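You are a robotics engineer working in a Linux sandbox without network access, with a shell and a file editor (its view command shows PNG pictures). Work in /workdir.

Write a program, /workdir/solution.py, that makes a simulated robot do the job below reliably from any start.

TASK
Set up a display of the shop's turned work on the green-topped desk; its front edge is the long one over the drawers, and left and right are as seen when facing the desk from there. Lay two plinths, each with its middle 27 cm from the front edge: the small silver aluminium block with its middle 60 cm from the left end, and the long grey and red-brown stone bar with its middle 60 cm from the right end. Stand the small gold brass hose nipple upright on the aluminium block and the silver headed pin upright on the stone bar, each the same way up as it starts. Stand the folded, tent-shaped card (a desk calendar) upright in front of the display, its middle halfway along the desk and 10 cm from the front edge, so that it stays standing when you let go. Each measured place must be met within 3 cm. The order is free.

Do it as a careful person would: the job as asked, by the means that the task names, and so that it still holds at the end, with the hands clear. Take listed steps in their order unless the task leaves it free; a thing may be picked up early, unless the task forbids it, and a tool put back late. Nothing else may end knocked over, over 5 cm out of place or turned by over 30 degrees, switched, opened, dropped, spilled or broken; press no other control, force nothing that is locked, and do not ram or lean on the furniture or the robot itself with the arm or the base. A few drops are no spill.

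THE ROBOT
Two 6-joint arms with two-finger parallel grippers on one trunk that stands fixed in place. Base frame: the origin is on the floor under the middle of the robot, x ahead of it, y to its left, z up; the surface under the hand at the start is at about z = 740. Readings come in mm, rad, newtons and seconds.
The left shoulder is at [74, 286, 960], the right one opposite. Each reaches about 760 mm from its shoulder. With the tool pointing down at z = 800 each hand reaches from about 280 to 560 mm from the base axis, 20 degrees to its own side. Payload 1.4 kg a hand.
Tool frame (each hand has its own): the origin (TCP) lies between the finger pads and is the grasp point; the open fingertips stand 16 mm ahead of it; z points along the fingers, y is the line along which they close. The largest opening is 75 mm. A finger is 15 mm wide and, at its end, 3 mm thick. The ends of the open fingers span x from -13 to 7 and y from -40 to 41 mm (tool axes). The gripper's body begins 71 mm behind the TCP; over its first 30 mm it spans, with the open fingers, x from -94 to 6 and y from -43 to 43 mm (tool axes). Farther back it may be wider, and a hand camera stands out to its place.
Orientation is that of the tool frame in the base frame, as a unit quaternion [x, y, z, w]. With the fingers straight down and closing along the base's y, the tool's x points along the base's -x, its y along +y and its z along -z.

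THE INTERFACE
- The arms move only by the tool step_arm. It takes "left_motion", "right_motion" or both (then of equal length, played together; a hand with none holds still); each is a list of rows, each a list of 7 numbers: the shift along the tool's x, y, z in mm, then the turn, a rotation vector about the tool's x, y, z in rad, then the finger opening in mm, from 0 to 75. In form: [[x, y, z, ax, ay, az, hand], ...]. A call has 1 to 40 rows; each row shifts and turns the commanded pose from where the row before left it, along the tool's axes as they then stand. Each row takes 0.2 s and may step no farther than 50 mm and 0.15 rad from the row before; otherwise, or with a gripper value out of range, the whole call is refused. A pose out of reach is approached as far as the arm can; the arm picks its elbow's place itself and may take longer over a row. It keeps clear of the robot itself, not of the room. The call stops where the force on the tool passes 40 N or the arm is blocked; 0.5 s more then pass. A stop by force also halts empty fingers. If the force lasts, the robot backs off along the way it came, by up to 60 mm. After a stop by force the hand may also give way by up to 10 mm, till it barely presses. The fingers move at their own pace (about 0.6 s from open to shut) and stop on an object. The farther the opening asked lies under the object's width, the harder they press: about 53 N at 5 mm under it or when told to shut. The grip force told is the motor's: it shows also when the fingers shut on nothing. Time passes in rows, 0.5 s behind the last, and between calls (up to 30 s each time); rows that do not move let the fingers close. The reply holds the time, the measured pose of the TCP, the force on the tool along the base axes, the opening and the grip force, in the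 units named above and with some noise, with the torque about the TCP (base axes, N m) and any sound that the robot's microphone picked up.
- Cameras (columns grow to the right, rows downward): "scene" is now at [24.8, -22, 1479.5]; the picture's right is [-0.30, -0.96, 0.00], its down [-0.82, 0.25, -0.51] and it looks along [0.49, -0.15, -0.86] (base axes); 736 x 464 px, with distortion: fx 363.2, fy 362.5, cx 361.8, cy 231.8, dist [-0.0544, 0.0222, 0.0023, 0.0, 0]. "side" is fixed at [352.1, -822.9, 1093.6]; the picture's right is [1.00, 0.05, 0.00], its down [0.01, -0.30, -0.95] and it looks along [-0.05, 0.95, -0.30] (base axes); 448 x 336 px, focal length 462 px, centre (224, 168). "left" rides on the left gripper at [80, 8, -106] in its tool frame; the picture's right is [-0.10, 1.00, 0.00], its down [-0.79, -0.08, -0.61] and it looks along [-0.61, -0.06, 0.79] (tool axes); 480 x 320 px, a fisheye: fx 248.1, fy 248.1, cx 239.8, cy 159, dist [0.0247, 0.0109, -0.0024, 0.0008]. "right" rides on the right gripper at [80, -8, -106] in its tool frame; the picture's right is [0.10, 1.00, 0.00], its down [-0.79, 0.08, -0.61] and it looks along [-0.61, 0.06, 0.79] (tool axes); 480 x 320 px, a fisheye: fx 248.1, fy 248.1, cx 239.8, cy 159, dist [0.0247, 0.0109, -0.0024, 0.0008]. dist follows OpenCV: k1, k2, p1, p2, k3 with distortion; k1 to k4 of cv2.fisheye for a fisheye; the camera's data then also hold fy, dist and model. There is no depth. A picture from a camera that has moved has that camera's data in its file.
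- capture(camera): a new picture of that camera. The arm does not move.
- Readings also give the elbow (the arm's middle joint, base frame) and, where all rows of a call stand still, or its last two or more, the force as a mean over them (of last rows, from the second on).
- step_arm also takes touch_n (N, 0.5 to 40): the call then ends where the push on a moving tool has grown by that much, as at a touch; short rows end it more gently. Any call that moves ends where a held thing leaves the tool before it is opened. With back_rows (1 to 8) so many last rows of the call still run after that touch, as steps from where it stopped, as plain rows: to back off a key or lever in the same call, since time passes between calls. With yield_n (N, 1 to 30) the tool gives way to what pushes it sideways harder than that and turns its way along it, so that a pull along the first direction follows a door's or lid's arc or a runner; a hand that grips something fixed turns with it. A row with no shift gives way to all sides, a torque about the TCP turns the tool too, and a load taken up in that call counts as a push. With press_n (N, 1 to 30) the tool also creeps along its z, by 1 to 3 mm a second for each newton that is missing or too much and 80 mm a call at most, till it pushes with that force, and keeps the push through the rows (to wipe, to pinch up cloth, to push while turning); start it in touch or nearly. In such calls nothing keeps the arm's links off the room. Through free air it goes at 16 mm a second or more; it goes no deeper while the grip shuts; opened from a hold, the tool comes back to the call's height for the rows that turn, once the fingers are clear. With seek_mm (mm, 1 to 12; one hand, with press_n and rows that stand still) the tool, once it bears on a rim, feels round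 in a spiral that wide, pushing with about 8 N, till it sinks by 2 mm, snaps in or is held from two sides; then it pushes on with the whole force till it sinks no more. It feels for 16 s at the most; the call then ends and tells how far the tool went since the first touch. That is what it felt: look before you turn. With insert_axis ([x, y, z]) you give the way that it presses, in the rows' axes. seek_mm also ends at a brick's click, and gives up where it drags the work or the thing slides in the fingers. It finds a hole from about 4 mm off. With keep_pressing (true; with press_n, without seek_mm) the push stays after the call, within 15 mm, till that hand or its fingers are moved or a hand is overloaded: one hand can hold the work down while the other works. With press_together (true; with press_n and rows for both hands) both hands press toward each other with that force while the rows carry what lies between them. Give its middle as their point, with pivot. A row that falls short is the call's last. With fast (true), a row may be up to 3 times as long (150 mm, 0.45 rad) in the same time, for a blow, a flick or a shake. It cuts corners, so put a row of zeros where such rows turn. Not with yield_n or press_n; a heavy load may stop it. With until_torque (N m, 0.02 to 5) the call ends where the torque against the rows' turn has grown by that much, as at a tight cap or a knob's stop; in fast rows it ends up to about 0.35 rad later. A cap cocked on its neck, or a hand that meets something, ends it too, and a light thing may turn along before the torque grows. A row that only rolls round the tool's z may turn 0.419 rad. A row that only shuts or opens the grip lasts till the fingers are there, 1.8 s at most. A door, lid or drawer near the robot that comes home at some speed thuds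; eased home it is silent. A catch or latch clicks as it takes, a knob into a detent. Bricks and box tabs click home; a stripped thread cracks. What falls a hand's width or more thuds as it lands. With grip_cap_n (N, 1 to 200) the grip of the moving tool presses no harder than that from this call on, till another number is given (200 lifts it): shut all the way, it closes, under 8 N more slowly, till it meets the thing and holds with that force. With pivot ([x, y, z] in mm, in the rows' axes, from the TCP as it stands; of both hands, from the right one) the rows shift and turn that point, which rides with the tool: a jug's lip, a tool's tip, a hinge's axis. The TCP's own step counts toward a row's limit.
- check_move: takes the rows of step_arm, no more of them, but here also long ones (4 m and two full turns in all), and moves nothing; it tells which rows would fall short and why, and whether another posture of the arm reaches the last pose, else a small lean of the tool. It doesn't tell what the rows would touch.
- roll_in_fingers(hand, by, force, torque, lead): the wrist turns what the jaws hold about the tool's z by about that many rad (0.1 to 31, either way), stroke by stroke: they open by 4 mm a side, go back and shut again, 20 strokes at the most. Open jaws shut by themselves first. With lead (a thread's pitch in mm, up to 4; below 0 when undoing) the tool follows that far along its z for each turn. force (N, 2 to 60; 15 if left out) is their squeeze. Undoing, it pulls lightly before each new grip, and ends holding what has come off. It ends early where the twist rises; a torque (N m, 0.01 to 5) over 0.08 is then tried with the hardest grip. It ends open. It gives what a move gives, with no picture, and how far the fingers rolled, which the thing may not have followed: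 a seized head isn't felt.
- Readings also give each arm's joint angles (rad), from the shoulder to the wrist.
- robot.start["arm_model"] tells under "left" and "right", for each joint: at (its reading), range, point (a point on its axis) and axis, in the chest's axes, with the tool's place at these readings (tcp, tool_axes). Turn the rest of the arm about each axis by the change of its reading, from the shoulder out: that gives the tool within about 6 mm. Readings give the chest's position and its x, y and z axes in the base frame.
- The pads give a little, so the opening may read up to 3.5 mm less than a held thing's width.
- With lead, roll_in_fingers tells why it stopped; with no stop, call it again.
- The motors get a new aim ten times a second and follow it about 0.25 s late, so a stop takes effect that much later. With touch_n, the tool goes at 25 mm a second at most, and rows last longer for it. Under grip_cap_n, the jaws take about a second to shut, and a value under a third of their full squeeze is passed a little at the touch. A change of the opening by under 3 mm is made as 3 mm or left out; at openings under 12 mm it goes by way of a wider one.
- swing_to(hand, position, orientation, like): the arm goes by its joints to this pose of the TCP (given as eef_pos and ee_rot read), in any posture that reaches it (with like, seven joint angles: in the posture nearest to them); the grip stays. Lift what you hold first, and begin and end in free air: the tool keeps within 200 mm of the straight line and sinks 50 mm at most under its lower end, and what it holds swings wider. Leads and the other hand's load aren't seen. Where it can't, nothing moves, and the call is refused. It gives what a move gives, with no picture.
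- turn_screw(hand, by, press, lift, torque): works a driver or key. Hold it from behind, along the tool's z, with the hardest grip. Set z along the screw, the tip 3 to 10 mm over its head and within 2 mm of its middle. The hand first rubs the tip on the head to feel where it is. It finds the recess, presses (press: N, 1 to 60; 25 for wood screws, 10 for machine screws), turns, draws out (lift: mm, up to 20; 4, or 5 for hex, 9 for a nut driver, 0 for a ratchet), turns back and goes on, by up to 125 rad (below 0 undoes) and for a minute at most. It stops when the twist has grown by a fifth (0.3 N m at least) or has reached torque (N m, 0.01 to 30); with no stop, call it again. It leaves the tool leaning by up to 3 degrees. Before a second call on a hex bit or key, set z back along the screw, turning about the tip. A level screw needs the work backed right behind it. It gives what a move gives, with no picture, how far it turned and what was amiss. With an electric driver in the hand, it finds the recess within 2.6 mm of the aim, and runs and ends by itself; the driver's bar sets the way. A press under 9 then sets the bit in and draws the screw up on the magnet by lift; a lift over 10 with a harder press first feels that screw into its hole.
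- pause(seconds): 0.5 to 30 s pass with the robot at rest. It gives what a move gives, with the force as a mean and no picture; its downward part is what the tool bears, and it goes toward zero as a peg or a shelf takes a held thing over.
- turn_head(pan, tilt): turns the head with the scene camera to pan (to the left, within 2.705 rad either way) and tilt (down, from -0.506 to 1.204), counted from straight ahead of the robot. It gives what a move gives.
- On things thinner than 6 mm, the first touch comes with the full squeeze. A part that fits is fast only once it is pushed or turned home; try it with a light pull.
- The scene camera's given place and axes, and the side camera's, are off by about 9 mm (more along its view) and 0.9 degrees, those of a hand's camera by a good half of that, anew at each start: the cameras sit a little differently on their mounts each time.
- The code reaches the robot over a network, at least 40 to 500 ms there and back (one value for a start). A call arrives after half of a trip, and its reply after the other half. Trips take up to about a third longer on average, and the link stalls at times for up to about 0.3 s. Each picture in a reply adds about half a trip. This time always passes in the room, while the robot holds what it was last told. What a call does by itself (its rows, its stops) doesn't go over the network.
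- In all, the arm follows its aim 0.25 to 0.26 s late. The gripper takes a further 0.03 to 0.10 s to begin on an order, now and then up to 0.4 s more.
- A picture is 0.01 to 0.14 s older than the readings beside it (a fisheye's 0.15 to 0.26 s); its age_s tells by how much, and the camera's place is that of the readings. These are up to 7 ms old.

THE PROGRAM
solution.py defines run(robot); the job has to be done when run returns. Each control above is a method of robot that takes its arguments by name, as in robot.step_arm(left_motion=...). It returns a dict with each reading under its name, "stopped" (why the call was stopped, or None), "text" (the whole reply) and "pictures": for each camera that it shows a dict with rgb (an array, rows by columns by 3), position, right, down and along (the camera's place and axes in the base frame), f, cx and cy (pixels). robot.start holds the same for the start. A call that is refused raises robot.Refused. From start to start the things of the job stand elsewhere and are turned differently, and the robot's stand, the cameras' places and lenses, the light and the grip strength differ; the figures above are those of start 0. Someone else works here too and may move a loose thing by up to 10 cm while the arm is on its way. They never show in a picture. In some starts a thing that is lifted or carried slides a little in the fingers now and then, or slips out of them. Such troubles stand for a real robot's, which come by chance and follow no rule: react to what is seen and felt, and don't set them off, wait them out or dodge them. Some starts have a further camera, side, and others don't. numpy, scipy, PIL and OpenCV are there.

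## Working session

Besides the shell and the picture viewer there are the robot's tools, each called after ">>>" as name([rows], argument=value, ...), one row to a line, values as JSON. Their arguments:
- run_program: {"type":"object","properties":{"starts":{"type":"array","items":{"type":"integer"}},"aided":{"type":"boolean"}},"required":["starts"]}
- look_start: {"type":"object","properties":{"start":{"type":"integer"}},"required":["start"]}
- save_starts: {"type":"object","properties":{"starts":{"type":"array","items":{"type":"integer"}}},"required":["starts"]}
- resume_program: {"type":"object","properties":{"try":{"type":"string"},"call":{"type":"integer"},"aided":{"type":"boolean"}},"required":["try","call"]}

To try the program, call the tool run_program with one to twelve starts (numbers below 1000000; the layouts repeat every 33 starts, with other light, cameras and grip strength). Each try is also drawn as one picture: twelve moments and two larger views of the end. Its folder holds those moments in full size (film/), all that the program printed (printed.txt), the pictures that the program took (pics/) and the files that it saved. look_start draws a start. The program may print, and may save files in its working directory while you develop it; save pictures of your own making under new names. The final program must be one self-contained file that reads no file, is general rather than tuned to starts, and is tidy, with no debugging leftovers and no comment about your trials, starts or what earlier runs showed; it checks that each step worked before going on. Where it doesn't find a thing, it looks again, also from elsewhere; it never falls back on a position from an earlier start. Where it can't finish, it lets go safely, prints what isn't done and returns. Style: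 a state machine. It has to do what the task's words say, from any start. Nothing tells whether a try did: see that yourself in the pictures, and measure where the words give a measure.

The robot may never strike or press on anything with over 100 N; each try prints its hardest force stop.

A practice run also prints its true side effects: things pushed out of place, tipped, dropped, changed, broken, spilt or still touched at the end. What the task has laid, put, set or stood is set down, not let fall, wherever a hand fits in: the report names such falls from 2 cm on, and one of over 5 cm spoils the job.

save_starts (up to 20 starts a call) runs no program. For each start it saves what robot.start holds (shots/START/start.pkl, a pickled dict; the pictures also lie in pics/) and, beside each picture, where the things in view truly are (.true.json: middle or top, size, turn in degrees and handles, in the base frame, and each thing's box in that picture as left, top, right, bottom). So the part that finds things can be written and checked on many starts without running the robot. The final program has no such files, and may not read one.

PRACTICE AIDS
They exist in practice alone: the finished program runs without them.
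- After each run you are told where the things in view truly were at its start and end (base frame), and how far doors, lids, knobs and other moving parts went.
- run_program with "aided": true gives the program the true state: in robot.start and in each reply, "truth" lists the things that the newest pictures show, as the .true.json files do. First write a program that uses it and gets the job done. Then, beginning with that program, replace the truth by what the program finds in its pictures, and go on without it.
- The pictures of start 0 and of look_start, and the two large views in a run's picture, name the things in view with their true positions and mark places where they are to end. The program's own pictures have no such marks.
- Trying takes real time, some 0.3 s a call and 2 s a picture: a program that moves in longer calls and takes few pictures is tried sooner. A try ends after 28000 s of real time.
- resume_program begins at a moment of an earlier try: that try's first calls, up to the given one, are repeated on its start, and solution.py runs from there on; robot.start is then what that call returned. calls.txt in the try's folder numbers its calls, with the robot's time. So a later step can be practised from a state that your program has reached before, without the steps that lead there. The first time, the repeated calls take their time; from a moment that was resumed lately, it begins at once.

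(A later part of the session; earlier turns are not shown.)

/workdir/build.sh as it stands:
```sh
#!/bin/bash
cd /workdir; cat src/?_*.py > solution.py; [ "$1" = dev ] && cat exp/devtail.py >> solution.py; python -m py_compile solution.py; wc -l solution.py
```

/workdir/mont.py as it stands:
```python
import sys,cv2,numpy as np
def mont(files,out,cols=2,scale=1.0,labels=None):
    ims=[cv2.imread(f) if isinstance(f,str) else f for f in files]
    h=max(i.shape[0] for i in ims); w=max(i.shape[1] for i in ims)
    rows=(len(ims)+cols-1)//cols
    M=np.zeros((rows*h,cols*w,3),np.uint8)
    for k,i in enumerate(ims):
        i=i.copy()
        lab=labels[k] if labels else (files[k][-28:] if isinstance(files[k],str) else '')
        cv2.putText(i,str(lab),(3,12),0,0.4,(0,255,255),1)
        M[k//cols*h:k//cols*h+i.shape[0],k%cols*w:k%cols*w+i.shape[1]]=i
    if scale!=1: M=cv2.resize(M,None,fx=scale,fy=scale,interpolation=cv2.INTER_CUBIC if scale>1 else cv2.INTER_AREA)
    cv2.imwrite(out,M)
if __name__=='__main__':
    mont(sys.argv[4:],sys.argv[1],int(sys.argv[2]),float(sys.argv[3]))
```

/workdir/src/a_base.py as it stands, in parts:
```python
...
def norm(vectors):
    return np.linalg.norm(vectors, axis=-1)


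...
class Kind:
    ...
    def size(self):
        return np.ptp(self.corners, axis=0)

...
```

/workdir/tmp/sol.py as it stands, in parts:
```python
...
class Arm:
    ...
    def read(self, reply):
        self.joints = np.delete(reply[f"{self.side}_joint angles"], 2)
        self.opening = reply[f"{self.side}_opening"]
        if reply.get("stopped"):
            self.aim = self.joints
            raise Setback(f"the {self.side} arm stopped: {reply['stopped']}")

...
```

```bash
cd /workdir && cat src/e_plan.py
```

```text
# ---------------------------------------------------------------- free space

BENCH = np.array([-110.0, -480.0, 0.0]), np.array([160.0, 480.0, 850.0])    # under the arms
HEAD = np.array([25.0, 0.0, 1480.0])

# Spheres (x, y, z, radius) round a finger's pad plane and round the hand, in the tool's frame.
FINGER_SPHERES = np.array([
    [2, 1.5, 13, 3], [2, 2, 5, 4], [-7, 2, 5, 4], [2, 3, -5, 5], [-14, 3, -5, 5], [0, 6, -18, 8],
    [-13, 6, -18, 8], [-26, 6, -18, 8], [-4, 10, -35, 12], [-24, 10, -35, 12], [-44, 10, -35, 12],
    [-8, 14, -55, 17], [-40, 14, -55, 17], [-75, 14, -55, 17]])
HAND_SPHERES = np.array(
    [[x, y, -85, 22] for x in (-10, -44, -78) for y in (-26, 0, 26)]
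    + [[-44, 0, z, 36] for z in (-120, -155, -190)]
    + [[87, 0, -116, 24], [55, 0, -110, 14], [22, 0, -105, 14]], float)


class Clutter:
    """Whatever else stands on the desk: the space that no view shows to be empty, over or near
    the places where the top is covered by something unknown."""

    grid = Grid((150, -850), (1050, 850), 8)
    heights = np.arange(0, 400, 8, dtype=np.float32)

    def __init__(self, views, desk, things):
        ground = self.grid.points
        voxels = ground.reshape(-1, 1, 3) + np.outer(self.heights, UP).astype(np.float32)
        empty = unknown = False
        for view in views:
            bare = cv2.morphologyEx((view.foreign < 0.5).astype(np.uint8), cv2.MORPH_OPEN, disc(5))
            bare &= view.silhouette(desk.bodies) & view.beside([])
            empty |= view.sample(bare, voxels, cv2.INTER_NEAREST)[0].reshape(*self.grid.shape, -1) > 0
            unknown |= view.sample(view.beside(things).astype(np.uint8), ground, cv2.INTER_NEAREST)[0] > 0
        covered = unknown & ~empty[..., 0] & (desk.margin(ground) > 20)
        columns = np.logical_and.accumulate(~empty, axis=2) & ndimage.binary_opening(covered)[..., None]
        columns[-1, 0, -1] = True
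        overhangs = (cv2.dilate(columns.astype(np.uint8), disc(7)) > 0) & ~empty
        apart = np.all([thing.distance(ground) > 15 for thing in things], axis=0)[..., None]
        firm, doubtful = (ndimage.distance_transform_edt(~(filled & apart)) for filled in (columns, overhangs))
        self.field = (np.minimum(firm, (firm + doubtful) / 2 + 0.5) - 0.5) * self.grid.cell

    def distance(self, points):
        cells = (points - [*self.grid.low, DESK_Z]) / self.grid.cell
        return ndimage.map_coordinates(self.field, np.moveaxis(cells, -1, 0), order=1, mode="nearest")


@dataclass(frozen=True)
class Scene:
    desk: Desk
    clutter: Clutter
    things: dict

    def without(self, kind):
        return replace(self, things={k: thing for k, thing in self.things.items() if k is not kind})

    def including(self, thing):
        return replace(self, things={**self.things, thing.kind: thing})

    def others(self, kind):
        return list(self.without(kind).things.values())

    def distance(self, points, limit=70):
        """How far the points are from all but the desk's top; exact up to the limit."""
        result = np.minimum(self.clutter.distance(points), box_distance(points, *BENCH))
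        for thing in self.things.values():
            low, high = thing.corners.min(0) - limit, thing.corners.max(0) + limit
            near = ((low < points) & (points < high)).all(-1)
            result[near] = np.minimum(result[near], thing.distance(points[near]))
        return result

    def clearance(self, linkage, joints, opening):
        """The room round hand and forearm in each posture; none where they touch the desk."""
        forearm, wrist, tool = linkage.frames(joints)
        parts = [(tool, HAND_SPHERES), (wrist, np.array([[0, 0, 60, 40]])),
                 (forearm, np.array([[x, 0, 0, 45] for x in (0, -60, -120)]))]
        parts += [(pose, spheres) for spheres, pose in fingers(FINGER_SPHERES, tool, opening)]
        centres = np.concatenate([apply(pose, spheres[:, :3]) for pose, spheres in parts], axis=-2)
        radii = np.concatenate([spheres[:, 3] for _, spheres in parts])
        aloft = (centres[..., Z] - radii > DESK_Z + 1).all(-1)
        return (self.distance(centres) - radii).min(-1) * aloft

    def target(self, kind):
        """Where the task wants the middle of a thing."""
        if kind.is_turned:
            return self.things[kind.plinth].xy if self.is_done(kind.plinth) else self.target(kind.plinth)
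        length = self.desk.length
        return self.desk.place(*{BLOCK: (270, length - 600), STONE: (270, 600), CALENDAR: (100, length / 2)}[kind])

    def is_done(self, kind):
        thing = self.things.get(kind)
        if thing is None or thing.fallen:
            return False
        if kind.is_turned:
            return self.is_done(kind.plinth) and thing.rests_on(self.things[kind.plinth], margin=9)
        return norm(thing.xy - self.target(kind)) < 22


# ---------------------------------------------------------------- planning

HOVER = 70                      # from a grip to the pose from which the hand comes down to it
CROWDED = 130                   # within which a thing may be in the way of the hand
YAWS = np.radians(np.arange(0, 360, 15))


def risk(room):
    """The cost of having only so many mm to spare."""
    return np.where(room < 3, np.inf, (np.maximum(20 - room, 0) / 8) ** 2)


@dataclass(frozen=True)
class Grip:
    arm: Arm
    pose: np.ndarray    # of the tool, in the frame of the thing
    width: float
    opening: float
    cost: float


def grips_for(kind, arm):
    spins = YAWS if kind.is_turned else np.arange(2 * len(kind.widths)) * math.pi / len(kind.widths)
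    slides = (0, -20, 20) if kind.size[X] > 100 else (0,)
    grips = []
    for (spin, width), slide, lean, gap in itertools.product(
            zip(spins, itertools.cycle(kind.widths)), slides, (0, 12, 24, 36, 46, -15, -30, -42), (26, 14)):
        pose = (shift([slide, 0, kind.hold_height]) @ turn(Z, spin)
                @ turn(Y, math.radians(180 - lean)) @ shift(-PADS))
        cost = ((lean - 5) / 40) ** 2 + abs(slide) / 40 + width / 30 + (26 - gap) / 10
        grips.append(Grip(arm, pose, width, width + gap, cost))
    return grips


def posture_costs(scene, linkage, poses, openings):
    """The cost of having the tool at each pose; infinite where it cannot be."""
    joints, slack = linkage.solve(poses)
    costs = risk(1.5 * slack) + 0.05 * joints[..., 5] ** 2 + 0.3 * (joints[..., 4] - math.pi / 2) ** 2
    able = np.isfinite(costs)
    if able.any():
        costs[able] += risk(scene.clearance(linkage, joints[able], np.broadcast_to(openings, able.shape)[able]))
    return costs


def grip_costs(scene, things, grips):
    """For each thing and each grip of one arm, the cost of the worst pose on the way down."""
    linkage, openings = grips[0].arm.linkage, np.array([grip.opening for grip in grips])
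    holds = np.array([grip.pose for grip in grips])
    costs = []
    for thing in things:
        poses = thing.pose @ holds
        worst = posture_costs(scene, linkage, poses, openings)
        able = np.isfinite(worst)
        for distance in (HOVER / 3, HOVER):
            above = posture_costs(scene, linkage, linkage.backed_off(poses[able], distance), openings[able])
            worst[able] = np.maximum(worst[able], above - 1)
        costs.append(worst)
    return np.array(costs) + [grip.cost / 2 for grip in grips]


def final_rests(scene, kind):
    """The ways in which a thing may end, each with its cost. Square to the desk looks best."""
    floor = scene.things[kind.plinth].top if kind.is_turned else DESK_Z
    nudges = [(0, 0)] if kind.is_turned else [(0, 0), (-8, 0), (8, 0), (0, -8), (0, 8)]
    askew = {BLOCK: 0.5, STONE: 2.5, CALENDAR: 8}.get(kind, 0)
    return [(Thing(kind, *(scene.target(kind) + nudge), scene.desk.yaw + yaw, floor=floor),
             askew * abs(math.cos(yaw)) + norm(np.array(nudge)) / 10) for nudge in nudges for yaw in YAWS]


def spare_rests(scene, thing, keep_off=(), count=8):
    """Roomy places in the head's sight, clear of the display, where the thing can wait."""
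    spots = Grid((260, -400), (580, 400), 20).points.reshape(-1, 3).astype(float)
    room = np.minimum(scene.distance(spots + 10 * UP, limit=200), scene.desk.margin(spots) + 10)
    for kind in (BLOCK, STONE):
        room = np.minimum(room, norm(spots[:, :2] - scene.target(kind)) - kind.size[X] / 2)
    for place in keep_off:
        room = np.minimum(room, norm(spots - place) - CROWDED + 40)
    sight = scene.distance(spots + np.linspace(0.04, 0.2, 5)[:, None, None] * (HEAD - spots)).min(0)
    spots = spots[(room > norm(thing.kind.size[:2]) / 2 + 45) & (sight > 20), :2]
    rests = []
    for _ in range(count):
        if len(spots):
            spot = spots[norm(spots - thing.xy).argmin()]
            spots = spots[norm(spots - spot) > 100]
            rests += [Thing(thing.kind, *spot, yaw, fallen) for fallen in {False, thing.fallen} for yaw in YAWS[::2]]
    return rests


def way_in(scene, linkage, hover, opening):
    """The pose above the hover pose by which the folded arm best gets there, or None."""
    inward = unit((linkage.base - hover[:3, 3]) * [1, 1, 0])
    ways = []
    for rise, back in itertools.product((max(940 - hover[Z, 3], 30), 30), (0, 60, 130)):
        above = linkage.reachable(shift(rise * UP + back * inward) @ hover)
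        descent = linkage.solve(np.array([above, *straight(above, hover, 20)]))[0]
        room = scene.clearance(linkage, linkage.sweep([PARKED, folded(descent[0]), *descent], 25), opening)
        ways.append((risk(room).max() + risk(np.maximum(room / 2.5, 3)).sum() + (back - 3 * rise) / 100, above))
    cost, above = min(ways, key=lambda way: way[0])
    return above if np.isfinite(cost) else None


def way_aside(scene, corners):
    """The least shift that brings a held thing with these corners over free desk."""
    shifts = lattice(100, 10, np.eye(3)[:2])
    feet = (corners * [1, 1, 0] + (DESK_Z + 5) * UP) + shifts[:, None]
    room = np.minimum(scene.distance(feet), scene.desk.margin(feet)).min(1)
    return shifts[(norm(shifts) + 5 * np.maximum(18 - room, 0)).argmin()]


def lookouts(scene, linkage):
    """Postures high over the desk, with a free way from the folded arm, to look down from."""
    for heading, roll in itertools.product((-0.15, 0.3, 0.75), (-1.5, 1.5)):
        for reach in ((0.75, 0.85, 1.4), (0.4, 1.3, 1.4), (0.15, 1.6, 1.4)):
            posture = np.array([heading, *reach, math.pi / 2, roll])
            if scene.clearance(linkage, linkage.sweep([folded(posture), posture], 25), 75).min() > 35:
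                yield posture
                break


def carry_path(scene, linkage, kind, grip, start, end):
    """Poses of a held thing from above its start to above its end, as low as the things
    between allow, or None. Each station of the path gets its best height and detour."""
    shares, lifts, detours = np.linspace(0, 1, 25), np.arange(16.0, 170, 10), np.arange(-180.0, 181, 20)
    across = unit(np.cross(UP, end[:3, 3] - start[:3, 3]))
    stations = np.array([start @ motion(step_between(start, end) * share) for share in shares])
    stations[:, Z, 3] += DESK_Z - apply(stations, kind.corners)[..., Z].min(1)
    offsets = lifts[:, None, None] * UP + detours[:, None] * across
    outline = np.concatenate([kind.corners[::3 if kind.is_turned else 1], kind.solids[0].edge_points[::5]])

    totals = []
    total = np.where(detours == 0, 0.0, np.inf) + np.zeros((len(lifts), 1))
    for index, station in enumerate(stations):
        if index:
            total = ndimage.grey_erosion(total, structure=-np.tile([0.1, 0, 0.1], (5, 1)), mode="nearest")
        poses = shift(offsets) @ station
        total = (total + posture_costs(scene, linkage, poses @ grip.pose, grip.width)
                 + risk(scene.distance(apply(poses, outline)).min(-1)) + (lifts[:, None] / 50) ** 2
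                 + np.maximum(40 - scene.desk.margin(poses[..., :3, 3]), 0) / 10)
        totals.append(total)

    allowed, chosen = (detours == 0) & (lifts[:, None] > 0), []
    for total in reversed(totals):
        bends = 0.1 * (detours != chosen[-1] @ across) if chosen else 0
        i, j = np.unravel_index(np.where(allowed, total + bends, np.inf).argmin(), total.shape)
        if not (allowed[i, j] and np.isfinite(total[i, j])):
            return None
        chosen.append(offsets[i, j])
        allowed = (abs(lifts - lifts[i]) < 25)[:, None] & (abs(detours - detours[j]) < 25)
    return shift(chosen[::-1]) @ stations


@dataclass(frozen=True)
class Move:
    thing: Thing
    rest: Thing
    grip: Grip
    cost: float


def plan_move(scene, arms, kind, rests, relay=False):
    """The next move that brings a thing toward one of the rests, or None. With relay, it may
    be put down on the way to be gripped afresh."""
    thing, scene = scene.things[kind], scene.without(kind)
    if not rests or any(other.rests_on(thing) for other in scene.things.values()):
        return None
    grip_sets = [grips_for(kind, arm) for arm in arms]
    stops = spare_rests(scene, thing) if relay else []
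    places = [thing] + [rest for rest, _ in rests] + stops
    costs = np.hstack([grip_costs(scene, places, grips) for grips in grip_sets])
    to_go = np.array([np.inf] + [cost for _, cost in rests] + [np.inf] * len(stops))
    for _ in range(2 * relay):
        onward = (costs + (costs + to_go[:, None]).min(0)).min(1) + 4
        to_go[1:] = np.minimum(to_go, onward)[1:]
    turns = np.array([1 - math.cos(place.yaw - thing.yaw) for place in places])
    totals = costs[0] + costs + (to_go + 0.3 * turns)[:, None]

    grips = sum(grip_sets, [])
    for _ in range(12):
        i, j = np.unravel_index(totals.argmin(), totals.shape)
        if np.isinf(totals[i, j]):
            break
        grip, linkage = grips[j], grips[j].arm.linkage
        hovers = [linkage.backed_off(place.pose @ grip.pose, HOVER) for place in (thing, places[i])]
        if (all(way_in(scene.including(place), linkage, hover, grip.opening) is not None
                for place, hover in zip((thing, places[i]), hovers))
                and carry_path(scene, linkage, kind, grip, thing.pose, places[i].pose) is not None):
            return Move(thing, places[i], grip, totals[i, j])
        totals[i, j] = np.inf
        totals[:, j] += 0.5
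    return None


def plan_progress(scene, arms, kind, relay):
    """The next move toward the thing's place in the display, or None. A toppled part is stood
    up even if its plinth is not ready."""
    thing = scene.things[kind]
    if not kind.is_turned or scene.is_done(kind.plinth):
        return plan_move(scene, arms, kind, final_rests(scene, kind), relay)
    if thing.fallen:
        rests = [(rest, 0) for rest in spare_rests(scene.without(kind), thing) if not rest.fallen]
        return plan_move(scene, arms, kind, rests, relay)
    return None


def plan_room(scene, arms, kind):
    """A move that takes another thing away from this one or from its place, or None."""
    ends = np.array([[*xy, DESK_Z + 10] for xy in (scene.things[kind].xy, scene.target(kind))])
    for other in sorted(scene.others(kind), key=lambda other: other.distance(ends).min()):
        if other.distance(ends).min() < CROWDED:
            rests = [(rest, 3 * rest.fallen) for rest in spare_rests(scene.without(other.kind), other, ends)]
            move = plan_move(scene, arms, other.kind, rests)
            if move:
                return move
    return None
```

```bash
cd /workdir && cat src/f_job.py; cat exp/devtail.py; cat tmp/dev.py
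```

```text
# ---------------------------------------------------------------- the job

class State(Enum):
    MAP = auto()
    SURVEY = auto()
    SEARCH = auto()
    PLAN = auto()
    APPROACH = auto()
    GRASP = auto()
    CARRY = auto()
    SET_DOWN = auto()
    WITHDRAW = auto()
    RECOVER = auto()
    FINISHED = auto()


HEAD_POSES = ((0.6, 0.9), (-0.6, 0.9), (0.0, 0.72), (0.0, 1.05))    # pan, tilt
MOST_MOVES = 24
MOST_SETBACKS = 16


class Job:
    """The state machine. Each state is a method that returns the next state; a step that fails
    its check raises a Setback, which leads to RECOVER."""

    def __init__(self, robot):
        self.robot = robot
        self.arms = [Arm(robot, side) for side in ("left", "right")]
        self.speckles = self.desk = self.scene = self.move = None
        self.head_views, self.last_hand_view, self.searched = [], None, False
        self.hints = {}         # where each kind was last seen or left
        self.held = None        # the tool's pose in the frame of the thing that it holds
        self.order = list(KINDS)
        self.moves = self.setbacks = 0

    def run(self):
        state = State.MAP
        while state is not State.FINISHED:
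            try:
                state = getattr(self, state.name.lower())()
            except (Setback, self.robot.Refused) as setback:
                print(f"{state.name}: {setback}")
                self.setbacks += 1
                state = State.RECOVER if self.setbacks < MOST_SETBACKS + 3 else State.FINISHED
        undone = [kind.name for kind in KINDS if not (self.scene and self.scene.is_done(kind))]
        print("Not seen in its place: " + ", ".join(undone) if undone else "The display is set up.")

    # ---- states

    def map(self):
        """Fold the arms out of sight, then map and measure the desk."""
        for self.arm in self.arms:
            self.arm.park()
        views = self.look_round(HEAD_POSES)
        self.speckles = SpeckleMap(views)
        self.desk = Desk(views)
        return State.SURVEY

    def survey(self):
        """Find every thing with the head camera, the large ones first. The one handled last is
        judged together with the hand's parting view of it."""
        self.head_views, things = self.look_round(HEAD_POSES[2:]), {}
        for view in self.head_views:
            view.pose = view.told @ self.speckles.mount
        for kind in (CALENDAR, STONE, BLOCK, NIPPLE, PIN):
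            others, hints = list(things.values()), [self.hints[kind]] if kind in self.hints else []
            thing = None
            if self.last_hand_view and kind is self.move.thing.kind:
                thing = recognise([self.head_views[-1], self.last_hand_view], hints[0], self.desk, others)
            if not thing or thing.score < CERTAIN:
                thing = find(self.head_views, kind, self.desk, others, hints)
            if thing:
                things[kind] = self.hints[kind] = thing
        self.scene = Scene(self.desk, Clutter(self.head_views, self.desk, things.values()), things)
        self.last_hand_view, self.move, self.searched = None, None, False
        return State.PLAN if len(things) == len(KINDS) else State.SEARCH

    def search(self):
        """Look down from the hands, for hidden things and for a better idea of the free space."""
        views, things = [], dict(self.scene.things)
        for self.arm in self.arms:
            self.arm.asked_opening = 75
            for posture in lookouts(self.scene, self.arm.linkage):
                self.arm.drive([folded(self.arm.joints), folded(posture), posture])
                views.append(self.arm.look(self.speckles))
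            self.arm.park()
        views = [view for view in views if view.located]
        for kind in (kind for kind in KINDS if kind not in things):
            found = [find([view], kind, self.desk, list(things.values()), []) for view in views]
            if any(found):
                things[kind] = self.hints[kind] = max(filter(None, found), key=lambda thing: thing.score)
        self.scene = Scene(self.desk, Clutter(self.head_views + views, self.desk, things.values()), things)
        self.searched = True
        return State.PLAN

    def plan(self):
        """Choose the next move, unless all is done or nothing more can be done."""
        due = [kind for kind in self.order if kind in self.scene.things and not self.scene.is_done(kind)]
        if not due or self.moves >= MOST_MOVES or self.setbacks >= MOST_SETBACKS:
            return State.FINISHED
        self.move = self.best_move(due)
        if self.move is None:
            return State.FINISHED if self.searched else State.SEARCH
        self.arm, self.moves = self.move.grip.arm, self.moves + 1
        return State.APPROACH

    def approach(self):
        """Bring the open fingers round the thing in stages, with a look after each."""
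        arm, thing, grip = self.arm, self.move.thing, self.move.grip
        hover = arm.linkage.backed_off(thing.pose @ grip.pose, HOVER)
        above = arm.joints_for(way_in(self.scene, arm.linkage, hover, grip.opening))
        arm.asked_opening = grip.opening
        arm.drive([folded(above), above])
        views = [self.head_views[-1], self.look(self.scene)]

        arm.go_to(hover, pace=25)
        views.append(self.look(self.scene))
        thing = self.see_again(thing, views)
        arm.go_to(thing.pose @ grip.pose, pace=12)
        views.append(arm.look(self.speckles))
        thing = self.see_again(thing, views)
        arm.settle(thing.pose @ grip.pose, 2)
        if norm(step_between(arm.pose, thing.pose @ grip.pose)[:3]) > 7:
            raise Setback(f"the fingers did not get round the {thing.kind.name}")
        self.move = replace(self.move, thing=thing)
        return State.GRASP

    def grasp(self):
        """Shut the fingers; their gap must be the thing's width."""
        self.arm.set_fingers(0, self.move.thing.kind.squeeze)
        self.check_width()
        self.held = self.move.grip.pose
        return State.CARRY

    def carry(self):
        """Take the thing low over the desk to above its place, and watch it on the way."""
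        arm, thing, rest = self.arm, self.move.thing, self.move.rest
        scene = self.scene.without(thing.kind)
        path = carry_path(scene, arm.linkage, thing.kind, self.move.grip, thing.pose, rest.pose)
        if path is None:
            raise Setback(f"there is no free way for the {thing.kind.name}")
        legs = np.digitize(norm(path[:, :2, 3] - rest.pose[:2, 3]), (50, 200))
        legs[0] = 3
        for leg in np.split(path, np.flatnonzero(np.diff(legs)) + 1):
            arm.drive(arm.joints_for(leg @ self.held), pace=16)
            arm.settle(leg[-1] @ self.held, 5)
            self.check_width()
            self.check_seat(self.look(scene))
        return State.SET_DOWN

    def set_down(self):
        """Lower the thing until it stands, then let go."""
        arm, pose = self.arm, self.move.rest.pose @ self.held
        gap = min(arm.pose[Z, 3] - pose[Z, 3], 20)
        if gap == 20:
            arm.go_to(shift(gap * UP) @ pose)
        arm.settle(shift(gap * UP) @ pose, 3)
        arm.lower(gap)
        if abs(arm.pose[Z, 3] - pose[Z, 3]) > 12:
            self.check_seat(arm.look(self.speckles))
            raise Setback(f"the {self.move.rest.kind.name} came to rest at the wrong height")
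        self.let_go(self.move.rest)
        return State.WITHDRAW

    def withdraw(self):
        """Back away, take a parting look and fold the arm."""
        arm = self.arm
        if arm.pose[Z, 3] < 920:
            arm.go_to(arm.linkage.backed_off(arm.pose, HOVER))
        if arm.asked_opening == 0:
            arm.set_fingers(40)
        view = arm.look(self.speckles)
        self.last_hand_view = view if view.located and self.move else None
        above = way_in(replace(self.scene, things=self.hints), arm.linkage, arm.pose, arm.opening)
        arm.park([arm.joints_for(arm.linkage.backed_off(arm.pose, 60) if above is None else above)])
        return State.SURVEY

    def recover(self):
        """Put down whatever is still in the fingers, on the nearest free spot of the desk."""
        if self.scene is None:
            return State.MAP
        arm, held, self.held = self.arm, self.held, None
        if held is not None:
            kind, pose = self.move.thing.kind, arm.pose @ np.linalg.inv(held)
            if arm.opening > 5:
                corners = apply(pose, kind.corners)
                arm.go_to(shift(way_aside(self.scene.without(kind), corners)) @ arm.pose, pace=10)
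                arm.lower(corners[:, Z].min() - DESK_Z)
            self.hints[kind] = dropped(kind, arm.pose @ np.linalg.inv(held))
        if arm.asked_opening == 0 and arm.opening > 5:
            arm.set_fingers(min(max(self.move.grip.opening, arm.opening + 10), 75))
        return State.WITHDRAW

    # ---- what the states share

    def look_round(self, head_poses):
        """Views from the head. After a setback it looks from a little elsewhere."""
        views = []
        for pan, tilt in head_poses:
            self.robot.turn_head(pan=pan + 0.08 * math.sin(2 * self.setbacks), tilt=tilt)
            views.append(View(self.robot.capture(camera="scene")["pictures"]["scene"]))
        return views

    def best_move(self, due):
        """An easy move if there is one, else a harder one or a relay, else one that makes room."""
        for relay, limit in ((False, 7), (True, np.inf if self.searched else 14)):
            moves = [plan_progress(self.scene, self.arms, kind, relay) for kind in due]
            moves = [move for move in moves if move and move.cost < limit]
            if moves:
                return min(moves, key=lambda move: move.cost + self.order.index(move.thing.kind) ** 2 / 4)
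        for kind in due:
            move = self.searched and plan_room(self.scene, self.arms, kind)
            if move:
                self.order.sort(key=lambda other: (other is move.thing.kind) - (other is kind))
                return move
        return None

    def look(self, scene):
        """A view from the hand, in which no thing of the scene may have left its place."""
        view = self.arm.look(self.speckles)
        behind_load = copy.copy(view)
        if self.held is not None:
            pose = self.arm.pose @ np.linalg.inv(self.held)
            behind_load.screens = view.screens + [(solid, pose) for solid in self.move.thing.kind.solids]
        for kind, thing in scene.things.items():
            if view.located and is_gone(behind_load, thing, scene.others(kind)):
                raise Setback(f"the {kind.name} is not where it was")
        return view

    def see_again(self, thing, views):
        """The thing as the newest views place it. The very newest must still show it there."""
        others = self.scene.others(thing.kind)
        seen = fit(views[-1:], thing, others, 16, swing=0.3)
        if seen.score < 0.35 or norm(seen.xy - thing.xy) > 12:
            raise Setback(f"the {thing.kind.name} is not where it was")
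        return fit([view for view in views if view.located][-3:], seen, others, 8, swing=0.15)

    def check_width(self):
        if not -5 < self.arm.opening - self.move.grip.width < 5:
            raise Setback(f"the fingers are {self.arm.opening:.0f} mm apart on the {self.move.thing.kind.name}")

    def check_seat(self, view):
        """The held thing must not have slid or turned much in the fingers."""
        kind, tool = self.move.thing.kind, view.pose @ np.linalg.inv(self.arm.mount)
        pose = fit_held(view, kind, tool, self.held, self.scene.others(kind))
        step = step_between(pose @ self.held, tool)
        if norm(step[:3]) > 8 or norm(step[3:]) > 0.2:
            self.held = np.linalg.solve(pose, tool)
            raise Setback(f"the {kind.name} has slid in the fingers")

    def let_go(self, rest):
        self.arm.set_fingers(self.move.grip.opening)
        self.hints[rest.kind], self.held = rest, None


def run(robot):
    Job(robot).run()


import pickle as _pickle, time as _time, traceback as _tb
_TN = {BLOCK:'aluminium block',STONE:'oil stone',NIPPLE:'hose nipple',PIN:'headed pin',CALENDAR:'desk calendar'}
np.set_printoptions(precision=1, suppress=True, linewidth=200)
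def _log(*a): print(*a, file=open('log.txt', 'a'))
class _Spy:
    def __init__(s, robot):
        s._r = robot; s.start = robot.start; s.Refused = robot.Refused; s.log = []; s.T = {}; s.r = robot.start; s.tag = ''; s.drives = []; s.upd(robot.start)
    def upd(s, r):
        for t in r.get('truth') or []:
            o = s.T.get(t['name'])
            if o and 'centre' in t and t['name'] not in ('ring binder','pen','pencil') and (norm(np.subtract(o['centre'], t['centre'])) > 1.5 or abs(o.get('tilt',0)-t.get('tilt',0)) > 1):
                _log('      TRUE', t['name'], t['centre'], 'yaw', t.get('yaw'), 'tilt', t.get('tilt'), t.get('foot_top_z'))
            s.T[t['name']] = t
        if 'time' in r: s.r = {k: v for k, v in r.items() if k not in ('pictures', 'truth')}
        for l in r.get('text', '').split('\n'):
            if any(w in l for w in ('sound', 'hear', 'thud', 'short')): _log('      TEXT', l)
        if r.get('stopped'): _log('      STOPPED', r['stopped'])
        return r
    def __getattr__(s, name):
        def call(**kw):
            r = s.upd(getattr(s._r, name)(**kw))
            if name == 'capture': s.log.append(dict(cam=kw['camera'], tag=s.tag, pic=r['pictures'][kw['camera']], r=s.r, T=dict(s.T)))
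            return r
        return call
def run(robot):
    spy = _Spy(robot); job = Job(spy); t0 = _time.time()
    def wrap(owner, name, after=None, before=None):
        f = owner[name] if isinstance(owner, dict) else getattr(owner, name)
        def g(*a, **k):
            if before: before(*a, **k)
            r = f(*a, **k)
            if after: after(r, *a, **k)
            return r
        owner.__setitem__(name, g) if isinstance(owner, dict) else setattr(owner, name, g)
    def brief(t):
        if t is None: return 'None'
        c = spy.T.get(_TN[t.kind], {}).get('centre')
        return f"{t.kind.name.split()[-1]} {t.xy.round()} yaw{np.degrees(t.yaw):.0f}{' FALLEN' * t.fallen}{' up' * int(t.floor > DESK_Z)} s{t.score:.2f}" + (f" err{(t.xy - c[:2]).round(1)}" if c else '')
    for st in State:
        if st is not State.FINISHED:
            def b(st=st): spy.tag = st.name.lower(); _log(st.name, f"t={spy.r['time']:.0f} real={_time.time()-t0:.0f}")
            wrap(job, st.name.lower(), before=b)
    def planned(r):
        if r is State.APPROACH:
            m = job.move; P = m.thing.pose @ m.grip.pose
            _log('  MOVE', brief(m.thing), '->', m.rest.xy.round(), f"yaw{np.degrees(m.rest.yaw):.0f}{' FALLEN' * m.rest.fallen} {m.grip.arm.side} lean{np.degrees(np.arcsin(-P[2,0])):.0f} op{m.grip.opening} cost{m.cost:.1f}")
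    wrap(job, 'plan', planned)
    for n in ('survey', 'search'): wrap(job, n, lambda r: _log('  STOCK', ' | '.join(brief(job.scene.things.get(k)) for k in KINDS)))
    def fitted(r, views, *a, **k):
        if spy.tag not in ('map', 'survey', 'search'): _log('    fit', len(views), brief(r))
    wrap(globals(), 'fit', fitted)
    def seat(P, view, kind, tool, held, others):
        st = step_between(P @ held, tool); _log('    seat', st[:3].round(1), np.degrees(st[4]).round())
    wrap(globals(), 'fit_held', seat)
    for arm in job.arms:
        def looked(v, *a, arm=arm):
            spy.log[-1].update(pose=v.pose, located=v.located, tool=arm.pose, mount=arm.mount, held=job.held, kind=job.move and job.move.thing.kind.name)
            x = ''
            if job.move and _TN[job.move.thing.kind] in spy.T and (job.held is not None):
                k = job.move.thing.kind; c = np.array(spy.T[_TN[k]]['centre'])
                x = f"held err(world) {(c - (arm.pose @ np.linalg.inv(job.held) @ [0, 0, k.size[Z] / 2, 1])[:3]).round(1)}"
            _log('    look', len(spy.log) - 1, 'ok' if v.located else 'NOT LOCATED', arm.pose[:3, 3].round(), 'op', arm.opening, 'mount', (arm.mount - arm.told_mount)[:3, 3].round(1), x)
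        wrap(arm, 'look', looked)
        def driven(r, *a, arm=arm, **k):
            spy.drives.append((arm.side, spy.tag, arm.aim, arm.joints))
            _log('        drive', arm.pose[:3, 3].round(1), 'lag', (arm.linkage.tool(arm.joints) - arm.linkage.tool(arm.aim))[:3, 3].round(1), 'F', spy.r[arm.side + '_contact_force'], 'op', arm.opening)
        wrap(arm, 'command', driven)
        wrap(arm, 'drive', lambda r, P, *a, arm=arm, **k: _log('        drive miss', (arm.linkage.tool(arm.joints) - arm.linkage.tool(np.array(P[-1])))[:3, 3].round(1)))
    _init = Setback.__init__
    Setback.__init__ = lambda s, *a: (_init(s, *a), _log('  SETBACK', *a))[0]
    try: job.run()
    except Exception: _log(_tb.format_exc()); print('CRASH')
    finally: _pickle.dump(spy.log, open('log.pkl', 'wb')); _pickle.dump(spy.drives, open('drives.pkl', 'wb'))
import sys,pickle,time,glob,os; sys.path[:0]=['/workdir']
def source(upto='z'):
    return ''.join(open(f).read() for f in sorted(glob.glob('/workdir/src/?_*.py')) if os.path.basename(f)[0]<=upto)
open('/workdir/tmp/sol.py','w').write(source())
sys.path.insert(0,'/workdir/tmp')
from sol import *
import sol
from mont import mont
np.set_printoptions(precision=2,suppress=True,linewidth=170)
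TN={BLOCK:'aluminium block',STONE:'oil stone',NIPPLE:'hose nipple',PIN:'headed pin',CALENDAR:'desk calendar'}
def true_thing(T,k):
    t=T[TN[k]]
    return Thing(k,t['centre'][0],t['centre'][1],math.radians(t['yaw'])+(math.pi/2 if k is NIPPLE else 0),t['tilt']>45,t['foot_top_z'][0])
def crop(view,img,centre,half,size=160):
    u,v=view.project(np.array(centre,float))
    M=np.float32([[size/2/half,0,size/2-u*size/2/half],[0,size/2/half,size/2-v*size/2/half]])
    return cv2.warpAffine(img,M,(size,size),flags=cv2.INTER_CUBIC),M
def g8(a,lo=0,hi=1): return cv2.cvtColor((np.clip((a-lo)/(hi-lo),0,1)*255).astype(np.uint8),cv2.COLOR_GRAY2BGR)
def show(view,pic,thing,half=None,size=160,extra=()):
    c=thing.corners.mean(0); half=half or max(20,thing.kind.size.max()*1.0*view.focal[0]/norm(c-view.eye))
    im,M=crop(view,pic['rgb'][...,::-1].copy(),c,half,size)
    for t,col in [(thing,(0,0,255))]+[(e,(0,255,0)) for e in extra]:
        for s_,p in t.bodies:
            for q in view.project(apply(p,s_.edge_points))@M[:,:2].T+M[:,2]:
                cv2.circle(im,(int(q[0]),int(q[1])),0,col,-1)
    return im
def meas(r,side):
    P=shift(r[side+'_eef_pos']); P[:3,:3]=Rotation.from_quat(r[side+'_ee_rot']).as_matrix(); return P
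def hand_view(l):
    v=View(l['pic']); v.pose=l['pose']; v.located=l['located']; tool=v.pose@np.linalg.inv(l['mount'])
    v.screens=fingers(FINGER,tool,l['r'][l['cam']+'_opening'])+[(PALM,tool)]
    return v,tool
KN={k.name:k for k in KINDS}
def overlay(v,l,bodies,half=110,size=330):
    tool=v.pose@np.linalg.inv(l['mount'])
    im,M=crop(v,cv2.convertScaleAbs(l['pic']['rgb'][...,::-1].copy(),alpha=1.3),(tool@[0,0,20,1])[:3],half,size)
    for bs,col in ((bodies,(0,0,255)),(v.screens,(255,255,0))):
        for s_,p in bs:
            for q in v.project(apply(p,s_.edge_points))@M[:,:2].T+M[:,2]: cv2.circle(im,(int(q[0]),int(q[1])),0,col,-1)
    return im
```

```bash
cd /workdir && python - <<'E'
p='src/f_job.py'; s=open(p).read()
s=s.replace("if norm(step[:3]) > 8 or norm(step[3:]) > 0.2:","if norm(step[:3]) > max(8, kind.size[Z] / 8) or norm(step[3:]) > 0.2:")
open(p,'w').write(s)
E
./build.sh dev; ls runs
```

```text
1622 solution.py
003_start0
004_start0
004_start1
004_start2
005_start7
006_start3
006_start4
006_start5
006_start6
006_start8
006_start9
007_start9
```

>>> run_program(starts=[10,16], aided=true)

```text
start 10: the program ran to its end; ended at 806 s after 377 calls; force stops 0; side effects: none; picture: runs/008_start10/film.png
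truly, at the start (base frame, mm): aluminium block middle [303.0, -75.0, 750.0], turned 0.0 degrees; order desk top top [580.0, 0.0, 740.0], turned -90.0 degrees; oil stone middle [315.0, -216.0, 754.0], turned 90.0 degrees; hose nipple middle [452.0, -229.0, 755.0], turned -25.0 degrees; headed pin middle [548.0, -290.0, 760.0], turned -46.0 degrees; desk calendar middle [306.0, 123.0, 805.0], turned 90.0 degrees; order desk second drawer middle [431.0, -225.0, 623.0], slid to 0.0 (shut 0.0, open 335.0); order desk first drawer middle [431.0, 225.0, 623.0], slid to 0.0 (shut 0.0, open 335.0)
truly, at the end (base frame, mm): aluminium block middle [523.0, 98.0, 750.0], turned 75.0 degrees; order desk top top [580.0, 0.0, 740.0], turned -90.0 degrees; oil stone middle [520.0, -101.0, 754.0], turned 90.0 degrees; hose nipple middle [523.0, 98.0, 775.0], turned -15.0 degrees; headed pin middle [519.0, -100.0, 788.0], turned -46.0 degrees; desk calendar middle [353.0, 5.0, 805.0], turned 90.0 degrees; hole punch lever middle [400.0, 498.0, 798.0], turned to -0.0 degrees (shut 0.0, open 16.0); mug middle [410.0, -625.0, 787.0], turned -50.0 degrees; hole punch middle [410.0, 500.0, 759.0], turned -78.0 degrees
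truly, parts that move: order desk second drawer slides from 0 (shut) to 335 (open) mm: 0 at the start, 0 to 0 on the way, 0 at the end; order desk first drawer slides from 0 (shut) to 335 (open) mm: 0 at the start, 0 to 0 on the way, 0 at the end; hole punch lever turns from 0 (shut) to 16 (open) degrees: -0 at the start, -0 to -0 on the way, -0 at the end; desk phone zero key slides from 0 (shut) to 2 (open) mm: -0 at the start, -0 to -0 on the way, -0 at the end; desk phone nine key slides from 0 (shut) to 2 (open) mm: -0 at the start, -0 to -0 on the way, -0 at the end
GRASP: the fingers are 34 mm apart on the desk calendar
GRASP: the fingers are 34 mm apart on the desk calendar
GRASP: the fingers are 34 mm apart on the desk calendar
GRASP: the fingers are 31 mm apart on the desk calendar
GRASP: the fingers are 34 mm apart on the desk calendar
GRASP: the fingers are 34 mm apart on the desk calendar
GRASP: the fingers are 34 mm apart on the desk calendar
GRASP: the fingers are 28 mm apart on the desk calendar
GRASP: the fingers are 33 mm apart on the desk calendar
GRASP: the fingers are 33 mm apart on the desk calendar
GRASP: the fingers are 34 mm apart on the desk calendar
GRASP: the fingers are 34 mm apart on the desk calendar
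The display is set up.

start 16: the program ran to its end; ended at 1066 s after 528 calls; force stops 0; side effects: none; picture: runs/008_start16/film.png
truly, at the start (base frame, mm): aluminium block middle [409.0, 41.0, 750.0], turned 135.0 degrees; order desk top top [580.0, -50.0, 740.0], turned -90.0 degrees; oil stone middle [380.0, -144.0, 754.0], turned 90.0 degrees; hose nipple middle [427.0, -34.0, 755.0], turned -62.0 degrees; headed pin middle [678.0, -362.0, 760.0], turned -53.0 degrees; desk calendar middle [457.0, 229.0, 805.0], turned 90.0 degrees; order desk second drawer middle [431.0, -275.0, 623.0], slid to 0.0 (shut 0.0, open 335.0); order desk first drawer middle [431.0, 175.0, 623.0], slid to 0.0 (shut 0.0, open 335.0); hole punch lever middle [400.0, 448.0, 798.0], turned to -0.0 degrees (shut 0.0, open 16.0); hole punch middle [410.0, 450.0, 759.0], turned -78.0 degrees; mug middle [493.0, -550.0, 787.0], turned -50.0 degrees; ring binder middle [730.0, 214.0, 899.0], turned -90.0 degrees; pencil middle [753.0, -194.0, 829.0], turned -29.0 degrees; pen middle [756.0, -225.0, 815.0], turned 29.0 degrees; ring binder middle [730.0, 294.0, 899.0], turned -90.0 degrees
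truly, at the end (base frame, mm): aluminium block middle [525.0, 53.0, 750.0], turned 89.0 degrees; order desk top top [580.0, -50.0, 740.0], turned -90.0 degrees; oil stone middle [521.0, -149.0, 754.0], turned 89.0 degrees; hose nipple middle [521.0, 51.0, 775.0], turned -50.0 degrees; headed pin middle [524.0, -146.0, 788.0], turned -10.0 degrees; desk calendar middle [373.0, 20.0, 805.0], turned 89.0 degrees; hole punch lever middle [400.0, 448.0, 798.0], turned to -0.0 degrees (shut 0.0, open 16.0); hole punch middle [410.0, 450.0, 759.0], turned -78.0 degrees
truly, parts that move: order desk second drawer slides from 0 (shut) to 335 (open) mm: 0 at the start, 0 to 0 on the way, 0 at the end; order desk first drawer slides from 0 (shut) to 335 (open) mm: 0 at the start, 0 to 0 on the way, 0 at the end; hole punch lever turns from 0 (shut) to 16 (open) degrees: -0 at the start, -0 to -0 on the way, -0 at the end; desk phone zero key slides from 0 (shut) to 2 (open) mm: -0 at the start, -0 to -0 on the way, -0 at the end; desk phone nine key slides from 0 (shut) to 2 (open) mm: -0 at the start, -0 to -0 on the way, -0 at the end
GRASP: the fingers are 34 mm apart on the desk calendar
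GRASP: the fingers are 31 mm apart on the desk calendar
GRASP: the fingers are 34 mm apart on the desk calendar
GRASP: the fingers are 34 mm apart on the desk calendar
GRASP: the fingers are 34 mm apart on the desk calendar
GRASP: the fingers are 34 mm apart on the desk calendar
GRASP: the fingers are 29 mm apart on the desk calendar
GRASP: the fingers are 34 mm apart on the desk calendar
GRASP: the fingers are 34 mm apart on the desk calendar
GRASP: the fingers are 34 mm apart on the desk calendar
GRASP: the fingers are 28 mm apart on the desk calendar
GRASP: the fingers are 34 mm apart on the desk calendar
GRASP: the fingers are 31 mm apart on the desk calendar
GRASP: the fingers are 31 mm apart on the desk calendar
GRASP: the fingers are 34 mm apart on the desk calendar
GRASP: the fingers are 32 mm apart on the desk calendar
Not seen in its place: desk calendar
```

```bash
cd /workdir; ls runs
```

```text
003_start0
004_start0
004_start1
004_start2
005_start7
006_start3
006_start4
006_start5
006_start6
006_start8
006_start9
007_start9
008_start10
008_start16
```

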